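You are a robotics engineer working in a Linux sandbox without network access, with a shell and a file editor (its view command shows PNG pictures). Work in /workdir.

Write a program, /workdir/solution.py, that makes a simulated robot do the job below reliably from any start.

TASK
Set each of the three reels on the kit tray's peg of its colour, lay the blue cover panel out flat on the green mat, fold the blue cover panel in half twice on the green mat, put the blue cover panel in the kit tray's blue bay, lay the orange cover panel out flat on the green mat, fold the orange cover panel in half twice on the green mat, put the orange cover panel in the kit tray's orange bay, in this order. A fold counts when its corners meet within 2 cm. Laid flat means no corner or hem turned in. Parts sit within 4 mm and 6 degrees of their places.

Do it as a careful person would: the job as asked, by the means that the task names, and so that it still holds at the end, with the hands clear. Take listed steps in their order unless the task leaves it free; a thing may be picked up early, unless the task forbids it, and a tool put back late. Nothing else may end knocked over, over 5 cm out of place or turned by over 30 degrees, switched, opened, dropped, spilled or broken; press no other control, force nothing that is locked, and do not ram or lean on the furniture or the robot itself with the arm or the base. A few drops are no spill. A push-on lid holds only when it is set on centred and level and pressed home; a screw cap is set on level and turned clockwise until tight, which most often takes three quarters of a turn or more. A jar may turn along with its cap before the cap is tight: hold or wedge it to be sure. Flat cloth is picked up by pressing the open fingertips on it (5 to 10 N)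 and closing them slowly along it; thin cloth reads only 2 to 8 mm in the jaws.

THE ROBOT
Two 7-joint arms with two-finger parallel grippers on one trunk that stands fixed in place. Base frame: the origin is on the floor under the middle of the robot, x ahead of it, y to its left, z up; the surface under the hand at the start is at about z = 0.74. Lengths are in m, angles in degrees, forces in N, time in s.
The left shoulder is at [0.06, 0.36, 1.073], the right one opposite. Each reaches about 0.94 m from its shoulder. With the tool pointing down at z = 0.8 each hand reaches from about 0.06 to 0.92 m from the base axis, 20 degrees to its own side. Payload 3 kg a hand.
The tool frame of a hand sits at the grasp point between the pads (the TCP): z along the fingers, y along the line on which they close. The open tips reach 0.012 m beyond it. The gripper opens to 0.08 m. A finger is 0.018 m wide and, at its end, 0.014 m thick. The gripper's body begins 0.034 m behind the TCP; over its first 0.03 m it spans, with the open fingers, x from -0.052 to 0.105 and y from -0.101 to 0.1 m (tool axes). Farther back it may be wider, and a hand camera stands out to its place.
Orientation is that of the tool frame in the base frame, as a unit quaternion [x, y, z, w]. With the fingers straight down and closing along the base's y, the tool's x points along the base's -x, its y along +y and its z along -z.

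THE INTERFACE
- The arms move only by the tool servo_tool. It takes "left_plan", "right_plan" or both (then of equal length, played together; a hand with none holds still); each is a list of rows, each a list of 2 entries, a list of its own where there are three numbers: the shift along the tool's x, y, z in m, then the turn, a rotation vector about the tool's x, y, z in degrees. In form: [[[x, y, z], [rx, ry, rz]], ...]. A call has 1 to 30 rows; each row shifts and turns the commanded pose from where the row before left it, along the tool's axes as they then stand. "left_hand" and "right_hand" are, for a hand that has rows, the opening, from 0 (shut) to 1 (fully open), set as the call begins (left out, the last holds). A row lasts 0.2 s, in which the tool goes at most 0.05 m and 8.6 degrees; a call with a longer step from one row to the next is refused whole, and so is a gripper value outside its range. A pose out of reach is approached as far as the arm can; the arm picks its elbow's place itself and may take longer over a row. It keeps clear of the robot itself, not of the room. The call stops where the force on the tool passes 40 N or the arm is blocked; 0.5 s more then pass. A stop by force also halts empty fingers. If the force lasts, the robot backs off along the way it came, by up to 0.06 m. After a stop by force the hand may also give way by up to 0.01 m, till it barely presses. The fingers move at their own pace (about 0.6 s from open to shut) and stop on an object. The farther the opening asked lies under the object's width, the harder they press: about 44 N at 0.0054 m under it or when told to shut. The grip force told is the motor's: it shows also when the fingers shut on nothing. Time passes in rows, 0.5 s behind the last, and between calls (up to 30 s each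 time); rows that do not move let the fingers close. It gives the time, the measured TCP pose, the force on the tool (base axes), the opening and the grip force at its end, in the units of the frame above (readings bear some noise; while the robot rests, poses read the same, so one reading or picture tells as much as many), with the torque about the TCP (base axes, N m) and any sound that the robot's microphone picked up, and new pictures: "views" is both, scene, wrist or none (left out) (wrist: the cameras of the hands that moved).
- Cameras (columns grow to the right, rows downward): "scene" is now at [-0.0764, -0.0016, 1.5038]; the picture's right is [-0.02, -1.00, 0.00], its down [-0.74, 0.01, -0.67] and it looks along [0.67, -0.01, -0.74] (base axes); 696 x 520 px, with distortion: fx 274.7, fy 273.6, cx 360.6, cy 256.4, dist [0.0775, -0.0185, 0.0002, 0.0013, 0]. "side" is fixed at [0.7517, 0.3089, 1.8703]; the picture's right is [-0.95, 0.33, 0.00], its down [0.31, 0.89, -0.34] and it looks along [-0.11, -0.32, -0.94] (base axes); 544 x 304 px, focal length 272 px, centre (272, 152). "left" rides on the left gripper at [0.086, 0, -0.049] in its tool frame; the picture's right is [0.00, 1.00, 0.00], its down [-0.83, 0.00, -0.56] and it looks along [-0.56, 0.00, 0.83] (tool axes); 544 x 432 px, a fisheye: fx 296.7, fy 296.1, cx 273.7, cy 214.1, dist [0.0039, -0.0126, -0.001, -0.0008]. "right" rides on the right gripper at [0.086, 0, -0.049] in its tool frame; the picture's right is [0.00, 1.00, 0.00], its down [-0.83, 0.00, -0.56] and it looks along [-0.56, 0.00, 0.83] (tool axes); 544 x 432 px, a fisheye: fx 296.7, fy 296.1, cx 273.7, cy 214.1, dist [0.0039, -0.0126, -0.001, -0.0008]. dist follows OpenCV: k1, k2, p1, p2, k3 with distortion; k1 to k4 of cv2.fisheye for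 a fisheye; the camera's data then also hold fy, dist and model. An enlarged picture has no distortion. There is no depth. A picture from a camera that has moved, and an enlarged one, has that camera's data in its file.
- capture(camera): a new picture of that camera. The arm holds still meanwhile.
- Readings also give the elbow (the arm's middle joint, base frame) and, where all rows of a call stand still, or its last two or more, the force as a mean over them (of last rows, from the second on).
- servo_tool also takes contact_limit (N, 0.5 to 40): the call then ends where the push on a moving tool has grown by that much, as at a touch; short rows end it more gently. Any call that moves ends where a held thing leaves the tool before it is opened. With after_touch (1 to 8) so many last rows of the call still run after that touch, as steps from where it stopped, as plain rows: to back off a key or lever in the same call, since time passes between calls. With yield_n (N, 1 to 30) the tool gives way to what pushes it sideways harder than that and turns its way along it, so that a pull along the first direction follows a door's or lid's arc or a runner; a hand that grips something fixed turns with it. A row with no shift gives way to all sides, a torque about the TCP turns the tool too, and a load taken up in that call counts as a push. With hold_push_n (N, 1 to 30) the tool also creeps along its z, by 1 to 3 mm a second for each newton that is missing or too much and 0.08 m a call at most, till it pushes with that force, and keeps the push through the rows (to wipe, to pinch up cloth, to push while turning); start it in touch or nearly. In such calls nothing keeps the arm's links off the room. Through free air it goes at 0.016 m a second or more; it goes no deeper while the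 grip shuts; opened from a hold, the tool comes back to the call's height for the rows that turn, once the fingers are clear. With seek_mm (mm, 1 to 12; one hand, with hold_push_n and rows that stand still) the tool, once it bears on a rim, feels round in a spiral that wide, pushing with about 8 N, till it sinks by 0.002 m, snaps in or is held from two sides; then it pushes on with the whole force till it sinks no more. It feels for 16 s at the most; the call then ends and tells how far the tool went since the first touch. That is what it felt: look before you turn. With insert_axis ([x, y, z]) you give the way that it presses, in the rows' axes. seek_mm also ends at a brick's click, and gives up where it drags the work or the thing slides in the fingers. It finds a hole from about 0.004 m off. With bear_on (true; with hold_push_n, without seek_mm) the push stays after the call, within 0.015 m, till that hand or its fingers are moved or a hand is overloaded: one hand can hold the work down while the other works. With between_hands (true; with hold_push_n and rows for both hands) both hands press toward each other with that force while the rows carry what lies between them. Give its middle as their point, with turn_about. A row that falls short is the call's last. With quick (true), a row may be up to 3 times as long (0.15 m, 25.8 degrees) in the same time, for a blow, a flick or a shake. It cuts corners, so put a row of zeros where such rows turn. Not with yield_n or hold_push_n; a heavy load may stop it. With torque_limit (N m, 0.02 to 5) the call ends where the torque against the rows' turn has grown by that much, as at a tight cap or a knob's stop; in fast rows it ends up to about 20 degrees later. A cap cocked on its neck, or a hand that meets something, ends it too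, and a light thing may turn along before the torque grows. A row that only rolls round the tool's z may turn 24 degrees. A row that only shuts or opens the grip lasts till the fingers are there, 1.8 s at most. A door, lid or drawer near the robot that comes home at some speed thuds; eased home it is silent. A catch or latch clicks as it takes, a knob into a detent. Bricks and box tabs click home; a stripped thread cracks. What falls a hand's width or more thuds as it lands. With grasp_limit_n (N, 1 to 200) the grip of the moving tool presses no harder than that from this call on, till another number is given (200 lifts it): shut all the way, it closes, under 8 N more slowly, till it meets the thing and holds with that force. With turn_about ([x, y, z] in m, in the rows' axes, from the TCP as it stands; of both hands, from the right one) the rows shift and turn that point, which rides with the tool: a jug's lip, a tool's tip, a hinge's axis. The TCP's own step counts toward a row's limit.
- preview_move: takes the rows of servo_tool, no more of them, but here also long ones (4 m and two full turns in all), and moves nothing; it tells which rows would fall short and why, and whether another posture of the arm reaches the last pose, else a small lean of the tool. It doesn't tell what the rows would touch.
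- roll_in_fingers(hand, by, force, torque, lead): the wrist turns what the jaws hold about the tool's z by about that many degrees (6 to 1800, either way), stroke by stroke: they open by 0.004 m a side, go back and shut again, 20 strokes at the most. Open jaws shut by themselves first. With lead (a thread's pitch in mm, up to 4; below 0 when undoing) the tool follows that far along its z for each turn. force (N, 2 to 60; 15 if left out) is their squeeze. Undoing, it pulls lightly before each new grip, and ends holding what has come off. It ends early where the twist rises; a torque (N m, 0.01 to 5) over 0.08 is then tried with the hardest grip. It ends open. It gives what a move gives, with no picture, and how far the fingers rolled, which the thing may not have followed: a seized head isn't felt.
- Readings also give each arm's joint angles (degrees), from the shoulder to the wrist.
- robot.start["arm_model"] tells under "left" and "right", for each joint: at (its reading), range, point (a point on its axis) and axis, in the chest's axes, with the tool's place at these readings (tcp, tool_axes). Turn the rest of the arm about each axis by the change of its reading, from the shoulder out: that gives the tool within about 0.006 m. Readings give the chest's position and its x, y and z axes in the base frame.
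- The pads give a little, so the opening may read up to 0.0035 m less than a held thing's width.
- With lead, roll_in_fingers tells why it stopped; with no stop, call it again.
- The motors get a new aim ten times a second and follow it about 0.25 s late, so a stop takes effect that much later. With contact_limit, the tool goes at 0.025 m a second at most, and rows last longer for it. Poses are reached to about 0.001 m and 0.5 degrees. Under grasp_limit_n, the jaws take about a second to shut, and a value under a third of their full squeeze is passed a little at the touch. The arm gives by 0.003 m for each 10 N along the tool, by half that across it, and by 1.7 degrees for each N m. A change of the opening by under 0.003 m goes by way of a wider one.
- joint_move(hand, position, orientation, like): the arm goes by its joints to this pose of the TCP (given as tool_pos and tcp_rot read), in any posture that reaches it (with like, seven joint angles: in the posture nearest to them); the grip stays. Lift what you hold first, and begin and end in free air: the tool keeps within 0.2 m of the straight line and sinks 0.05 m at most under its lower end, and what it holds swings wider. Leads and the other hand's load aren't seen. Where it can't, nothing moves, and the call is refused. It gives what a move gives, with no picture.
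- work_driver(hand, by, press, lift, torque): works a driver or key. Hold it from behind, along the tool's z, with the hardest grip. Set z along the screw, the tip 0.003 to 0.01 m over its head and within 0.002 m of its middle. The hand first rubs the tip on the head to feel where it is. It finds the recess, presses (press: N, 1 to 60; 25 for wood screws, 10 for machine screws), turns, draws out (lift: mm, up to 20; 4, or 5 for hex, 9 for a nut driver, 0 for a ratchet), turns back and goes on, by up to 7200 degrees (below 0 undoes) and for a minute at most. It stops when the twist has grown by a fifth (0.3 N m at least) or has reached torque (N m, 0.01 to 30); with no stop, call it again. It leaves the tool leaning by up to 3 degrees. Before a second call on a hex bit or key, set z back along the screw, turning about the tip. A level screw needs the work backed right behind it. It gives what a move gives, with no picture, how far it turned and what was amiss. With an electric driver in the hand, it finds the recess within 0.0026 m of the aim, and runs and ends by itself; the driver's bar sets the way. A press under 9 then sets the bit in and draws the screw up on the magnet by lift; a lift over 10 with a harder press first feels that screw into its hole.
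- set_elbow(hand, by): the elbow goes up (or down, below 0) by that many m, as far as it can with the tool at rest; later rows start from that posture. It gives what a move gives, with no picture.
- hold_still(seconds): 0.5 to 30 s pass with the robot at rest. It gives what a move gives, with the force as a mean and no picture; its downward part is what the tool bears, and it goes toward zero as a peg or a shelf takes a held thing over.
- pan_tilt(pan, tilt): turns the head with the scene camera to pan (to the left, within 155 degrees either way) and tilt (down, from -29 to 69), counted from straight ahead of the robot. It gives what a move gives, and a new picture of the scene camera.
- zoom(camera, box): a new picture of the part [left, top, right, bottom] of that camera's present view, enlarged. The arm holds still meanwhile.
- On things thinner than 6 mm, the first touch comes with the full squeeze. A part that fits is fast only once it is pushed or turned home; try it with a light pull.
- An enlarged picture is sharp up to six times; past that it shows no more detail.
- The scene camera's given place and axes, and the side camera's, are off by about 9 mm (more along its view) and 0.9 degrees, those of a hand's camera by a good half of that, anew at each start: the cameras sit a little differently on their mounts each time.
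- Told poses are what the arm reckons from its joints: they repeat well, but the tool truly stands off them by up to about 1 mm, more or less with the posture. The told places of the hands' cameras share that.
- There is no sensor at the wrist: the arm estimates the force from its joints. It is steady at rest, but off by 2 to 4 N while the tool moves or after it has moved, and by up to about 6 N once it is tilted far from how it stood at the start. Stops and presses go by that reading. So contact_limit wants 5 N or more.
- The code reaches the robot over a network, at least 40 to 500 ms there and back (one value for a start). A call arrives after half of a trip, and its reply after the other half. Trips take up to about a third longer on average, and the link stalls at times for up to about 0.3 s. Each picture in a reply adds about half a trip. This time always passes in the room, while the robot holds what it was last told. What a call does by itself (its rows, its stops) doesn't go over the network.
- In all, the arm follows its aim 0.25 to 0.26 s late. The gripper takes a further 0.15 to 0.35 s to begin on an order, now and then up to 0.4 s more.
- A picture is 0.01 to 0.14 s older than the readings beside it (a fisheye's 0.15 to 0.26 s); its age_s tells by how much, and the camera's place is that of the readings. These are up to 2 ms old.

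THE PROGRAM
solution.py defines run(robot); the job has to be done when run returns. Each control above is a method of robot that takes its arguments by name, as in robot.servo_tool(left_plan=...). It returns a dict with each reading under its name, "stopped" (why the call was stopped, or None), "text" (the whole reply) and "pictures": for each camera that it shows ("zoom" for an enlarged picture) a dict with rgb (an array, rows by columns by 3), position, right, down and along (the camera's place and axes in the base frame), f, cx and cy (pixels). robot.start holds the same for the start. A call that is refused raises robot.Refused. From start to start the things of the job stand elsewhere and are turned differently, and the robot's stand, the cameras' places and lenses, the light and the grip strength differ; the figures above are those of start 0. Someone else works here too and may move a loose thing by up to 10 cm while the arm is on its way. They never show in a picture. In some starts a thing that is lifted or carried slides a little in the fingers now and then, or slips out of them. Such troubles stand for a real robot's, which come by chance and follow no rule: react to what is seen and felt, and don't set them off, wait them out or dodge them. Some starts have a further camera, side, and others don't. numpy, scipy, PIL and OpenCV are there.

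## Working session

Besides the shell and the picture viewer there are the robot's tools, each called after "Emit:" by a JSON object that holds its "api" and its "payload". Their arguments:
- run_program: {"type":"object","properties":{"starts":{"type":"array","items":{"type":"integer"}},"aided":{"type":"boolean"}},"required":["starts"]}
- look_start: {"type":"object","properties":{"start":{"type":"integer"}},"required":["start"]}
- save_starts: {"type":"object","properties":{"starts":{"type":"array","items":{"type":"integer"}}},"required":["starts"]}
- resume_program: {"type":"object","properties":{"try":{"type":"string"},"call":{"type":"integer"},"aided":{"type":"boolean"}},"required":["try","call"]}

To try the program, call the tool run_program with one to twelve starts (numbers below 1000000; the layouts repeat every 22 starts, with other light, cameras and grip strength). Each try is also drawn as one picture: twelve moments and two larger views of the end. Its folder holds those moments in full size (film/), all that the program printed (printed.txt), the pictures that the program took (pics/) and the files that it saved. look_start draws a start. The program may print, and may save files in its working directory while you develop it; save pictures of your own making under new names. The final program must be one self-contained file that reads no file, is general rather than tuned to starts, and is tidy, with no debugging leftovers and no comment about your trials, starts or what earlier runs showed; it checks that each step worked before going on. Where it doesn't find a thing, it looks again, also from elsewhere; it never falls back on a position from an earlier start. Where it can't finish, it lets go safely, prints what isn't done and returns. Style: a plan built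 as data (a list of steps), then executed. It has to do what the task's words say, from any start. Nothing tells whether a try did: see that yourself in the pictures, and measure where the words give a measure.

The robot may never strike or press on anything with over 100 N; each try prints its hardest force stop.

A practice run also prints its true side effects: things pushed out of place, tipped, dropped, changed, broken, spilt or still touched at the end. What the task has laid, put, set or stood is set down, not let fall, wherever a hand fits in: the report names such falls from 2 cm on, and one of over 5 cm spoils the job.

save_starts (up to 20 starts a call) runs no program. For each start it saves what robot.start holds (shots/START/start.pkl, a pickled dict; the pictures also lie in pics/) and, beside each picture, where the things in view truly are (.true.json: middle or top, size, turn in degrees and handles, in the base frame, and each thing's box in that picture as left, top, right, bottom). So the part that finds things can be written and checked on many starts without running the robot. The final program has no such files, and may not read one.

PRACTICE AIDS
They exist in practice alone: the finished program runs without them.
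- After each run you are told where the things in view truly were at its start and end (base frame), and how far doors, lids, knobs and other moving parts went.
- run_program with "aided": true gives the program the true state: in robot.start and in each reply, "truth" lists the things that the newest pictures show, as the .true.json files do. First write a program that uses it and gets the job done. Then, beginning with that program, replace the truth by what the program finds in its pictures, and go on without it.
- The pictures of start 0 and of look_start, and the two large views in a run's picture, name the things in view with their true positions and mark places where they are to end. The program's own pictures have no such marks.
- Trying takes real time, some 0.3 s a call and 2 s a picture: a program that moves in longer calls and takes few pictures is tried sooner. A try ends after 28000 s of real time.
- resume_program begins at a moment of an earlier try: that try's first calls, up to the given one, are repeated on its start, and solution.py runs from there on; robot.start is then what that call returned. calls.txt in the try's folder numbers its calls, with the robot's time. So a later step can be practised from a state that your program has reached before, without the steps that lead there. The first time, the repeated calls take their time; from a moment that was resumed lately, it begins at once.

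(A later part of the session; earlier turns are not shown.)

```bash
cd /workdir && cat src/a_base.py src/g_cloth.py
```

```text
"""Kit job: three reels onto their pegs, two cover panels folded twice and put into their bays."""
import itertools
import math

import cv2
import numpy as np
from scipy.optimize import least_squares
from scipy.spatial.transform import Rotation

# Sizes of the furniture, the parts and the robot (m).
TABLE_Z, MAT_Z = 0.740, 0.742
MAT_HALF = np.array([0.160, 0.195])
MAT_LINES = np.linspace(-0.148, 0.148, 7), np.linspace(-0.183, 0.183, 8)
TABLE_FROM_MAT = np.array([[-0.19, -0.60], [0.51, 0.58]])
PANEL = np.array([0.28, 0.34])
PANEL_AT = np.array([-0.012, -0.006])  # where on the mat a panel is laid out
LAYER = 0.0009
SPAN, SPLAY = 0.131, -13  # how close the hands can work side by side, and the pitch that this takes
TRAY_HALF = np.array([0.118, 0.206])
BAY_Z, STRIP_Z, PEG_Z = 0.744, 0.766, 0.810
BAY_AT = {'blue': -0.1155, 'orange': 0.1155}
BAY_MARK_HALF = np.array([0.088, 0.0665])
PEG_AT = {'blue': -0.0785, 'black': 0.0, 'orange': 0.0785}
REELS = {'orange': (0.018, 0.050), 'blue': (0.018, 0.050), 'black': (0.025, 0.034)}  # radius, height
HANDS = ('left', 'right')
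SIDE = {'left': 1, 'right': -1}
SHOULDER = {hand: np.array([0.06, 0.36 * SIDE[hand]]) for hand in HANDS}
REACH = 0.77  # from the shoulder, with the tool upright near the table
TIP = 0.0124  # height of the TCP when the fingertips touch a surface
GIVE = 0.0003  # how far the arm gives along the tool for each newton
CAMERA = np.array([0.086, 0, -0.049])
HAND_BODY = (-0.052, -0.101, -0.3), (0.105, 0.101, -0.034)
DOWN = Rotation.from_quat([0, 1, 0, 0])
REST = [[0, 0, 0], [0, 0, 0]]
SQUARE = np.array([[-1, -1], [1, -1], [1, 1], [-1, 1]])  # near right, far right, far left, near left

# The outer fingertip's way at an edge that it turns up: inward and upward from the edge (m), and the hand's lean.
PEEL_SINGLE = [(-0.007, 0, 2), (0.002, 0, 2), (0.004, 0.004, 2), (0.008, 0.011, 2), (0.015, 0.018, 2), (0.019, 0.005, 2)]
PINCH_PITCH, PINCH_INSET = {'left': 16, 'right': -8}, {'left': 0.0155, 'right': 0.0175}
TUNE = dict(depth=0.030, pin=8, jaws=0.039, over=0.012, end=0.012, step=0.012, clamp=0.010, advance=0.004)


class Trouble(Exception):
    """A step did not go as it should."""


def length(v):
    return float(np.linalg.norm(v))


def unit(v):
    return np.asarray(v, float) / length(v)


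def heading(v):
    return math.degrees(math.atan2(v[1], v[0]))


def towards(degrees):
    return np.array([math.cos(math.radians(degrees)), math.sin(math.radians(degrees))])


def turned(points, degrees):
    return np.asarray(points, float) @ np.array([towards(degrees), towards(degrees + 90)])


def wrap(degrees, middle=0.0, period=360.0):
    return (degrees - middle + period / 2) % period - period / 2 + middle


def ring(radius, count=12):
    return radius * np.array([towards(360 * i / count) for i in range(count)])


def at_height(xy, z):
    xy = np.asarray(xy, float)
    return np.concatenate([xy, np.broadcast_to(z, xy.shape[:-1])[..., None]], -1)


def pose(xy, z, yaw=0.0, pitch=0.0, roll=0.0):
    """Tool pointing down. At yaw 0 the camera is on the robot's side and the jaws close along y;
    a positive pitch swings the fingers to the camera's side."""
    return np.array([xy[0], xy[1], z, yaw, pitch, roll], float)


def raised(q, dz, shift=(0, 0)):
    return q + [*shift, dz, 0, 0, 0]


def attitude(q):
    return Rotation.from_euler('z', q[3], degrees=True) * DOWN * Rotation.from_euler('YX', q[4:], degrees=True)


def tip_height(pitch):
    """Height of the TCP when the tips of the pitched fingers touch a surface."""
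    return TIP * math.cos(math.radians(pitch)) + 0.009 * abs(math.sin(math.radians(pitch)))


def reach(hand, xy):
    return length(np.asarray(xy)[:2] - SHOULDER[hand])


def wrist(q):
    return (q[:3] - attitude(q).apply((0, 0, 0.19)))[:2]


def easy_yaw(hand, xy):
    """The yaw in the middle of the wrist's range, which spans 164 degrees to either side."""
    return heading(np.asarray(xy)[:2] - SHOULDER[hand]) - 45 * SIDE[hand]


def twist(hand, q):
    return abs(wrap(q[3] - easy_yaw(hand, q)))


def clearance(q, points, jaws=0.08):
    """How far the open hand stays from these points on its way down to a pose."""
    local = attitude(q).inv().apply(points - q[:3])
    fingers = (-0.010, -jaws / 2 - 0.02, -0.3), (0.010, jaws / 2 + 0.02, 0.012)
    return min(np.maximum(low - local, local - high).max(1).min() for low, high in (fingers, HAND_BODY))


def linkage(model, joints):
    """Place and axes of the tool, and place of the elbow, at these joint angles, relative to the chest."""
    turns = Rotation.from_rotvec(np.radians(joints - model['at'])[:, None] * model['axis']).as_matrix()
    axes, shift, points = np.eye(3), np.zeros(3), []
    for turn, point in zip(turns, model['point']):
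        points.append(axes @ point + shift)
        axes = axes @ turn
        shift = points[-1] - axes @ point
    return axes @ model['tcp'] + shift, axes @ np.transpose(model['tool_axes']), points[3]


class Arms:
    """Moves the two hands through poses given in the base frame."""

    def __init__(self, robot):
        self.robot = robot
        self.state = dict(robot.start)
        self.middle = 0.0

    def call(self, control, **arguments):
        try:
            reply = getattr(self.robot, control)(**arguments)
        except self.robot.Refused as refusal:
            raise Trouble(f'{control} was refused: {refusal}') from refusal
        self.state.update(reply)
        return reply

    def at(self, hand):
        place, turn = self.state[hand + '_tool_pos'], Rotation.from_quat(self.state[hand + '_tcp_rot'])
        yaw = wrap(heading(turn.as_matrix()[:2, 1]) - 90, easy_yaw(hand, place))
        tilt = (attitude(pose(place, 0, yaw)).inv() * turn).as_euler('YXZ', degrees=True)
        return np.array([*place, yaw, *tilt[:2]])

    def width(self, hand):
        return self.state[hand + '_gripper_width']

    def push(self, hand):
        return self.state[hand + '_ft_force'][2]

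    def play(self, ways, rest=0, jaws=None, **options):
        """One row from each pose of a hand's way to the next. Tells why it stopped, if it did."""
        rows = {}
        for hand, way in ways.items():
            rows[hand] = []
            for a, b in zip(way[:-1], way[1:]):
                back = attitude(a).inv()
                rows[hand].append([back.apply(b[:3] - a[:3]).tolist(),
                                   (back * attitude(b)).as_rotvec(degrees=True).tolist()])
            rows[hand] += [REST] * rest
            if jaws is not None:
                options[hand + '_hand'] = float(np.clip(jaws / 0.08, 0, 1))
        for first in range(0, max(map(len, rows.values())), 30):
            reply = self.call('servo_tool', **{hand + '_plan': r[first:first + 30] for hand, r in rows.items()}, **options)
            if reply['stopped']:
                return reply['stopped']
        return None

    def glide(self, goals, step=0.045, turn=8.0, **options):
        """Goes through each hand's list of poses in straight lines, the hands in step."""
        ways = {hand: [self.at(hand)] for hand in goals}
        for leg in zip(*goals.values()):
            leg = [pose(q, q[2], wrap(q[3], easy_yaw(hand, q)), *q[4:]) for hand, q in zip(goals, leg)]
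            shifts = [goal - way[-1] for goal, way in zip(leg, ways.values())]
            count = max(max(length(d[:3]) / step, length(d[3:]) / turn) for d in shifts)
            for goal, way in zip(leg, ways.values()):
                way.extend(np.linspace(way[-1], goal, max(1, math.ceil(count - 1e-6)) + 1)[1:])
        return self.play(ways, **options)

    def move(self, goals, **options):
        """A glide that has to arrive."""
        stopped = self.glide(goals, **options)
        if stopped:
            raise Trouble('a move was ' + stopped)
        for hand, way in goals.items():
            if length(self.at(hand)[:3] - way[-1][:3]) > 0.012:
                raise Trouble(f'the {hand} hand fell short of {np.round(way[-1], 3)}')

    def go(self, hand, *way, **options):
        self.move({hand: way}, **options)

    def feel(self, hand, goal):
        """Down to a pose, slowly. Tells whether something firm stopped the hand before it."""
        for _ in range(4):
            before = self.at(hand)[2]
            if not self.glide({hand: [goal]}, contact_limit=6) or self.at(hand)[2] < goal[2] + 0.002:
                return False
            if self.push(hand) > 5 or before - self.at(hand)[2] < 0.002:
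                break
        return True

    def wait(self, hands, rows=1, **options):
        return self.play({hand: [] for hand in hands}, rest=rows, **options)

    def lift(self, hands, z, **options):
        """Straight up to that height, unless the hand is higher already."""
        for _ in range(3):
            goals = {hand: [raised(self.at(hand), z - self.at(hand)[2])] for hand in hands if self.at(hand)[2] < z - 0.005}
            if not goals or not self.glide(goals, **options):
                break

    def posture(self, hand, q, swing):
        """Joint angles for a pose, with the elbow swung outward by that much, but never close to the room's wall."""
        model, chest, wanted = self.robot.start['arm_model'][hand], self.state['chest position'], attitude(q).as_matrix()
        low, high = np.transpose(model['range'])
        low[1] = 0 if swing > 0.08 else low[1]
        bearing = heading(wrist(q) - SHOULDER[hand])

        def misfit(joints):
            place, axes, elbow = linkage(model, joints)
            outward = SIDE[hand] * turned(elbow[:2] - SHOULDER[hand], -bearing)[1]
            return np.concatenate([300 * (place + chest - q[:3]), 40 * (axes - wanted).ravel(),
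                                   0.2 * np.maximum(0, np.maximum(low + 8 - joints, joints - high + 8)),
                                   [0.002 * joints[2], 15 * (outward - swing), 100 * max(0, self.middle - 0.485 - elbow[1])]])

        out = -SIDE[hand] * bearing
        roll = out + SIDE[hand] * wrap(q[3], easy_yaw(hand, q))
        guess = [out - 50, 40, 60, 135, -80, 40, roll + 30] if swing > 0.08 else [out, 10, 0, 115, 0, 55, roll]
        return least_squares(misfit, np.clip(guess, low + 1, high - 1), bounds=(low, high), max_nfev=40).x

    def travel(self, goals, jaws=None, elbows_out=False):
        """Empty hands, above everything on the table, by their joints. Near the shoulder an upright elbow leaves
        the wrist almost straight, where it chatters on contact and cannot tilt freely: then the elbows go out."""
        self.lift(goals, 0.86)
        if jaws is not None and any(abs(self.width(hand) - jaws) > 0.003 for hand in goals):
            self.wait(goals, 1, jaws=jaws)
        for hand, q in sorted(goals.items(), key=lambda goal: length(self.at(goal[0])[:3] - goal[1][:3])):
            like = self.posture(hand, q, elbows_out * np.interp(reach(hand, q), [0.47, 0.53, 0.62], [0.28, 0.21, 0]))
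            try:
                stopped = self.call('joint_move', hand=hand, position=q[:3].tolist(), like=like.tolist(),
                                    orientation=attitude(q).as_quat().tolist())['stopped']
            except Trouble:
                stopped = True
            if stopped:
                self.go(hand, q)

    def park(self, hands=HANDS):
        """Clear of the table, of the other arm and of the head camera's view."""
        goals = {'left': pose((0.48, self.middle + 0.55), 1.15, -45), 'right': pose((0.53, self.middle - 0.32), 1.17, 70)}
        self.travel({hand: goals[hand] for hand in hands if length(self.at(hand)[:3] - goals[hand][:3]) > 0.05})

    def alone(self, hand, q, jaws=None, elbows_out=False):
        """One hand travels once the other is out of the way."""
        self.park([other for other in HANDS if other != hand])
        self.travel({hand: q}, jaws, elbows_out)


def see_panel(bench, colour, whole_table=True, hint=0.0):
    """The panel's outline by the head camera: anywhere left of the tray, or more exactly on the mat."""
    low, high = (bench.mat - (0.25, 0.24), bench.table[1]) if whole_table else (bench.mat - 0.22, bench.mat + 0.22)
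    sheet = find_sheet(bench.eyes.head(low, high), colour, low, high, hint)
    if sheet is None:
        raise Trouble(f'the {colour} panel is not to be seen')
    return sheet.by_three_corners() if whole_table else sheet


def see_from_above(bench, colour, xy, hint):
    """The outline of a folded panel, free of the error that its thickness causes in a slanting view."""
    yaw = wrap(hint + 90, easy_yaw('right', xy), 180)
    xy = SHOULDER['right'] + unit(xy - SHOULDER['right']) * min(reach('right', xy), 0.7)
    sheet = find_sheet(bench.eyes.above('right', xy, 0.28, yaw), colour, xy - 0.24, xy + 0.24, hint, MAT_Z + 0.003)
    if sheet is None:
        raise Trouble(f'the {colour} panel is not to be seen')
    return sheet


def sink(arms, depths, rows):
    return arms.play({hand: np.linspace(arms.at(hand), raised(arms.at(hand), -depth), rows + 1) for hand, depth in depths.items()}, rest=2)


def press(arms, touches, jaws, force):
    """Sets the open fingertips down in the poses where they just touch, and loads them with that force."""
    arms.move({hand: [raised(q, 0.05), raised(q, 0.02)] for hand, q in touches.items()}, jaws=jaws)
    for _ in range(6):
        arms.move({hand: [raised(q, 0.007), raised(q, 0.002)] for hand, q in touches.items()})
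        stopped = sink(arms, {hand: arms.at(hand)[2] - q[2] + force * GIVE for hand, q in touches.items()}, 5)
        for _ in range(2):
            if not stopped and any(abs(arms.push(hand) - force) > 2.8 for hand in touches):
                stopped = sink(arms, {hand: np.clip((force - arms.push(hand)) * GIVE, -0.001, 0.002) for hand in touches}, 2)
        if not stopped:
            return
    raise Trouble('the fingertips do not come to rest on the cloth')


def slide(bench, sheet, goal, turn, beyond=0.0):
    """Presses two fingertips on a flat panel, as far ahead as can be, and draws it along. Tells whether there was a way."""
    arms, shift, things = bench.arms, goal - sheet.middle, bench.obstacles()
    ahead = heading(shift)
    follow = lambda xy: np.array([sheet.middle + s * shift + turned(xy - sheet.middle, s * turn) for s in np.linspace(0, 1, 9)])
    options = []
    for x, y, yaw in itertools.product(np.arange(-0.15, 0.151, 0.01), np.arange(-0.15, 0.151, 0.01), (0, 90)):
        spot = sheet.middle + turned((x, y), sheet.yaw)
        off = turned(spot - sheet.middle, -ahead) - (min(0.17, 0.06 + 2 * length(shift)), 0)
        options.append((length(off * (1, 2)) + 0.03 * abs(towards(sheet.yaw + yaw + 90) @ towards(ahead)), spot, sheet.yaw + yaw))
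    best = (np.inf, None, None)
    for cost, spot, yaw in sorted(options, key=lambda option: option[0]):
        if cost > best[0]:
            break
        tips = [spot + side * 0.047 * towards(yaw + 90) for side in (1, -1)]
        tracks = np.concatenate([follow(tip) for tip in tips])
        level = bench.on_mat(tracks)
        if (level.min() < 0.011 and level.max() > -0.011 or tracks[:, 0].min() < max(beyond, bench.table[0, 0] + 0.02)
                or min(map(sheet.inside, tips)) < 0.015):
            continue
        for hand, half, pitch in itertools.product(HANDS, (0, 180), (0, 20)):
            z = bench.floor(tips[0]) + tip_height(pitch) + LAYER
            way = [pose(xy, z, yaw + half + turn * i / 8, pitch) for i, xy in enumerate(follow(spot))]
            reaches = [reach(hand, wrist(q)) for q in way[::4]]
            outward = level.min() > 0 and reaches[-1] > reaches[0]
            extra = max(0, 0.56 - min(reaches)) * (3 if outward else 0.3) + twist(hand, way[4]) / 1e4 + pitch / 500
            if (cost + extra < best[0] and max(reaches) < REACH and max(twist(hand, q) for q in way) < 140
                    and min(clearance(q, things) for q in way) > 0.008):
                best = cost + extra, hand, way
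    _, hand, way = best
    if hand is None:
        return False
    arms.alone(hand, raised(way[0], 0.105), jaws=0.08, elbows_out=True)
    press(arms, {hand: way[0]}, 0.08, 6)
    arms.glide({hand: [pose(way[-1], arms.at(hand)[2], *way[-1][3:])]}, step=0.012, turn=3, hold_push_n=7)
    arms.park([hand])
    return True


def bring(bench, sheet, goal, turn=None, beyond=0.0):
    """Slides the panel to that place, or as much of the way as the hands can. Unless a turn is given, it ends square to the mat."""
    if turn is None:
        across, along = np.linalg.norm(np.diff(sheet.corners[:3], axis=0), axis=1)
        turn = wrap(-sheet.yaw + 90 * (across > along + 0.03), 0, 180)
    if not any(slide(bench, sheet, sheet.middle + share * (goal - sheet.middle), share * turn, beyond) for share in (1, 0.7, 0.4)):
        raise Trouble('there is no way to slide the panel')


def pinch(bench, touches, jaws=0.055, force=8):
    """Gathers a pleat of one layer between the fingertips."""
    arms = bench.arms
    press(arms, touches, jaws, force)
    bench.picked.update(touches)
    arms.wait(touches, 1, jaws=0, grasp_limit_n=1.5 * force)
    arms.wait(touches, 2, jaws=0, grasp_limit_n=200)
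    if not all(0.0008 < arms.width(hand) < 0.016 for hand in touches):
        raise Trouble('the fingers did not get hold of the cloth')


def draw_onto_mat(bench, sheet):
    """Turns up the middle of the edge that lies along the mat, and draws the panel over the mat's rim by it."""
    arms = bench.arms
    edge = sheet.edge(sheet.middle, -90)
    hand = 'right' if reach('right', edge) < REACH else 'left'
    hold = Hold(edge, sheet.yaw + 90, sheet.yaw, 0, TABLE_Z)
    peel(bench, {hand: hold}, PEEL_SINGLE, 0.044)
    end = Hold(bench.mat - (0, PANEL[1] / 2 + 0.006), 90, 0, 0)
    arms.go(hand, hold.pose(0.024, 0.016), hold.pose(-0.07, 0.016), step=0.01)
    arms.go(hand, end.pose(0.07, 0.015), end.pose(0.02, 0.006, 10), step=0.02)
    arms.wait([hand], 1, jaws=0.008)
    bench.picked.clear()
    arms.go(hand, end.pose(0.012, 0.010, 5), end.pose(-0.003, 0.02), step=0.008, jaws=0.035)
    arms.park()


def set_aside(bench, colour):
    """Slides a panel off the other one and away. If its near corner lies on the mat, it stays there, to lead it back over the rim."""
    for _ in range(3):
        sheet = see_panel(bench, colour)
        if (sheet.rim - bench.mat)[:, 0].min() > 0.127:
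            return
        turn = np.clip(sheet.yaw, -12, -6) - sheet.yaw
        corner = bench.mat + (0.141, 0.155 if bench.on_mat(sheet.corners[0]) > 0.004 else 0.23)
        bring(bench, sheet, corner + turned(sheet.middle - sheet.corners[0], turn), turn, bench.mat[0] + 0.10)


def lay_flat(bench, colour):
    """Draws the panel from its place on the table onto the mat, till it lies there open and square.
    Its leading edge would tuck under at the mat's rim, so it is lifted over unless it lies on the mat already."""
    mat = bench.mat
    bench.arms.park()
    if colour == 'blue':
        set_aside(bench, 'orange')
    for _ in range(10):
        sheet = see_panel(bench, colour)
        x, y = sheet.middle - mat
        if bench.on_mat(sheet.rim).min() > -0.016:
            if not see_panel(bench, colour, whole_table=False).is_flat():
                raise Trouble(f'the {colour} panel does not lie open')
            return
        if bench.on_mat(sheet.rim).max() < 0.004 or (sheet.corners[1] - mat)[1] > MAT_HALF[1] + 0.0025:
            if abs(x) < 0.03 and bench.on_mat(sheet.rim).max() < -0.016:
                draw_onto_mat(bench, sheet)
            else:
                bring(bench, sheet, mat + (0, 0.405))
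        elif abs(x - PANEL_AT[0]) < 0.04 and y < 0.335:
            bring(bench, sheet, mat + PANEL_AT)
        else:
            bring(bench, sheet, mat + (PANEL_AT[0] - 0.008, min(y, 0.315)))
    raise Trouble(f'the {colour} panel does not come onto the mat')


def fold_once(bench, colour):
    """Lifts the panel by both ends of its middle line and lays it down doubled: the crease to the left,
    and the near hem, with both its layers, a little over the table's edge."""
    arms = bench.arms
    arms.park()
    sheet = see_panel(bench, colour, whole_table=False)
    if sheet.area < 0.93 * PANEL.prod():
        raise Trouble(f'the {colour} panel does not lie open')
    recess = sheet.local(sheet.corners[[0, 3]])[:, 0] - sheet.local(sheet.edge(sheet.middle, sheet.yaw + 180))[0]
    aims = np.array([-0.001, 0.001]) - 0.001 * np.sign(recess.mean())
    near, far = (sheet.edge(sheet.middle + aim * towards(sheet.yaw + 90), sheet.yaw + way) - PINCH_INSET[hand] * towards(sheet.yaw + way)
                 for hand, way, aim in zip(HANDS, (180, 0), aims))
    middle, half, line = (near + far) / 2, length(far - near) / 2, heading(far - near)

    def hands(xy, z, yaw):
        return {hand: pose(xy - SIDE[hand] * half * towards(yaw), z + tip_height(pitch), yaw + 180, pitch) for hand, pitch in PINCH_PITCH.items()}

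    arms.travel(hands(middle, 0.856, line), jaws=TUNE['jaws'], elbows_out=True)
    pinch(bench, hands(middle, MAT_Z + LAYER, line), TUNE['jaws'])
    slant = -float(np.clip(heading((PANEL[1] / 2, recess.max() + 0.002)), 0, 6))
    end = np.array([bench.table[0, 0] - TUNE['over'] + PINCH_INSET['left'] + half, bench.handy + PANEL[1] / 4])
    stages = [hands(middle, 0.7865, line)] + [hands(end + y * towards(slant - 90), z, slant) for y, z in
                                            ((0.07, 0.9015), (0.21, 0.9065), (0.17, 0.8715), (0.04, 0.7665), (0, 0.7515))]
    arms.lift(HANDS, 0.78, step=0.025)
    arms.move({hand: [stage[hand] for stage in stages] for hand in HANDS}, step=0.025)
    bench.let_go(HANDS, jaws=0.06)
    arms.park()
    bench.cloth = see_from_above(bench, colour, end - (0, PANEL[1] / 4), 0)
    if not 0.45 < bench.cloth.area / PANEL.prod() < 0.56:
        raise Trouble('the first fold is poor')


def peel(bench, holds, way, jaws):
    """One finger of each hand pushes the edge up and over, with all its layers; then the other finger shuts on it."""
    arms = bench.arms
    poses = lambda spot, gap: {hand: hold.pose(*spot, gap) for hand, hold in holds.items()}
    touches = poses(way[0], jaws)
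    arms.park([hand for hand in HANDS if hand not in holds])
    arms.travel({hand: raised(q, 0.11) for hand, q in touches.items()}, jaws=jaws, elbows_out=True)
    press(arms, touches, jaws, 4)
    sunk = {hand: arms.at(hand)[2] - q[2] for hand, q in touches.items()}
    for spot in way[1:]:
        arms.glide({hand: [raised(q, sunk[hand] * (spot[1] == 0))] for hand, q in poses(spot, jaws).items()}, step=0.004, turn=4)
    shut_on(bench, holds, way[-1], jaws)


def shut_on(bench, holds, spot, jaws):
    """The inner finger of each hand shuts on the outer one, which stays where it is."""
    arms = bench.arms
    poses = lambda gap: {hand: hold.pose(*spot, gap) for hand, hold in holds.items()}
    bench.picked.update(poses(0))
    for gap in jaws * np.array([0.75, 0.5, 0.25, 0]):
        arms.play({hand: [poses(gap + jaws / 4)[hand], q] for hand, q in poses(gap).items()}, rest=1, jaws=gap, grasp_limit_n=200)
    arms.wait(holds, 2, jaws=0)
    if not all(0.0008 < arms.width(hand) < 0.008 for hand in holds):
        raise Trouble('the fingers did not get hold of the cloth')


def take_hem(bench, holds, overhangs):
    """One finger of each hand goes under the hem that hangs over the table's edge and lifts it into the jaws."""
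    arms = bench.arms
    lean, deep = (22, 0.019) if bench.table[0, 0] > 0.28 else (19, 0.017)
    ways = {}
    for hand, hold in holds.items():
        touch = min(-0.004, (deep - 0.003) * math.tan(math.radians(lean)) - overhangs[hand])
        spots = [(0.06, 0.03), (touch - 0.016, 0.02), (touch - 0.016, -deep), (touch, -deep), (min(-0.004, touch + 0.005), -0.010),
                 (-0.003, -0.002), (TUNE['clamp'] / 2 - 0.001, 0.005), (TUNE['clamp'], 0.010)]
        ways[hand] = [hold.pose(*spot, lean, 0.08) for spot in spots]
    ahead = max(0.03, 0.37 - bench.table[0, 0])
    arms.travel({hand: raised(hold.pose(ahead, 0.10, 10, 0.08), 0, (0, 0.05 * SIDE[hand])) for hand, hold in holds.items()},
                jaws=0.08, elbows_out=True)
    arms.move({hand: way[:3] for hand, way in ways.items()}, step=0.025, rest=1)
    arms.move({hand: way[3:] for hand, way in ways.items()}, step=0.005, rest=1)
    shut_on(bench, holds, (TUNE['clamp'], 0.010, lean), 0.08)


def fold_again(bench, colour):
    """Takes the doubled panel's near hem in both hands and lays it over onto the far one."""
    arms, sheet, rim = bench.arms, bench.cloth, bench.table[0, 0]
    near, far = sheet.corners[:2]
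    along = unit(far - near)
    holds = side_by_side(np.array([rim, near[1] + 0.021 + SPAN / 2]), 0, TABLE_Z)
    hems = {hand: sheet.edge(hold.edge + (0.05, 0), 180) for hand, hold in holds.items()}
    take_hem(bench, holds, {hand: rim - hem[0] for hand, hem in hems.items()})
    ends = {}
    for hand, hem in hems.items():
        mirrored = ((near + far - 2 * hem) @ along) * along
        across = sheet.edge(hem + 0.2 * along, heading(along)) - hem
        ends[hand] = (mirrored + across) / 2 - (2 * (rim - hem[0]) + TUNE['end']) * along

    def both(*stages, **options):
        arms.move({hand: [hold.pose(share * ends[hand][0] + ahead, up, lean, aside=ends[hand][1] * min(1, share + ahead / 0.25))
                          for share, ahead, up, lean in stages] for hand, hold in holds.items()}, rest=1, **options)

    for stages in ([(0, 0.030, 0.040, 15), (0, 0.082, 0.090, 5)], [(0.5, 0, 0.126, 0)], [(1, -0.078, 0.084, -5)], [(1, -0.025, 0.036, -12)],
                   [(1, -0.008, 0.017, -16), (1, 0, 0.010, -18)]):
        both(*stages, step=TUNE['step'])
    both((1, 0, 0.010, -18), jaws=0.008)
    both((1, 0.004, 0.014, -12), (1, 0.018, 0.027, -5), step=0.008, jaws=0.035)
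    bench.picked.clear()
    both((1, 0.018, 0.06, 0), (0.5, 0, 0.13, 0))
    bench.cloth = see_from_above(bench, colour, far + turned((-0.07, 0.085), sheet.yaw), 0)
    if not 0.21 < bench.cloth.area / PANEL.prod() < 0.3:
        raise Trouble('the second fold is poor')


def scoop(bench, holds):
    """One fingertip of each hand pins the folded panel behind its crease; the other rolls the crease up against it."""
    arms, depth = bench.arms, TUNE['depth']
    gaps = np.linspace(depth + 0.008, 0.010, 9)
    at = lambda hand, up, gap: holds[hand].pose(depth - gap, up, 0, gap)
    touches = {hand: at(hand, 0.003, gaps[0]) for hand in HANDS}
    arms.travel({hand: raised(q, 0.11, (0, 0.05 * SIDE[hand])) for hand, q in touches.items()}, jaws=gaps[0])
    press(arms, touches, gaps[0], TUNE['pin'])
    bench.picked.update(touches)
    sunk = {hand: arms.at(hand)[2] - q[2] + 0.003 for hand, q in touches.items()}
    for wide, gap in zip(gaps[:-1], gaps[1:]):
        arms.play({hand: [at(hand, sunk[hand], wide), at(hand, sunk[hand], gap)] for hand in HANDS}, jaws=gap, grasp_limit_n=200)
    arms.play({hand: [at(hand, sunk[hand], 0.010), at(hand, sunk[hand], 0.010 - 2 * TUNE['advance'])] for hand in HANDS}, rest=3, jaws=0)
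    if not all(0.0012 < arms.width(hand) < 0.02 for hand in HANDS):
        raise Trouble('the fingers did not get hold of the cloth')


def stow(bench, colour):
    """Takes the folded panel by its second crease in both hands and trails it across its bay, from the pegs outward,
    far enough to draw all its layers straight."""
    arms = bench.arms
    packet = see_from_above(bench, colour, bench.cloth.middle, 0)
    left, right = (packet.edge(packet.middle + side * SPAN / 2 * towards(packet.yaw + 90), packet.yaw + 180) for side in (1, -1))
    pick, drop = side_by_side((left + right) / 2, heading(left - right) - 90), bay_holds(bench, bench.tray, colour)
    end = TUNE['depth'] + 0.008

    def both(holds, *spots, **options):
        arms.move({hand: [hold.pose(*spot) for spot in spots] for hand, hold in holds.items()}, **options)

    arms.park(['right'])
    scoop(bench, pick)
    both(pick, (TUNE['depth'] + 0.002, 0.03), (0.055, 0.098), (0.08, 0.165), (0.08, 0.22), step=0.025)
    both(drop, (0.145, 0.22), step=0.025, rest=2)
    both(drop, (0.150, 0.141), (0.178, 0.138), (0.172, 0.124), (0.145, 0.104), (0.08, 0.048), (end + 0.012, 0.014), (end, 0.007), step=0.015, rest=1)
    both(drop, (end - 0.005, 0.007), jaws=0.014)
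    bench.picked.clear()
    both(drop, (end - 0.007, 0.010), jaws=0.024)
    both(drop, (end - 0.007, 0.04), step=0.01)
    bench.stowed.add(colour)
    bench.cloth = see_from_above(bench, colour, bench.tray.place((0, BAY_AT[colour])), bench.tray.yaw + 90)
```

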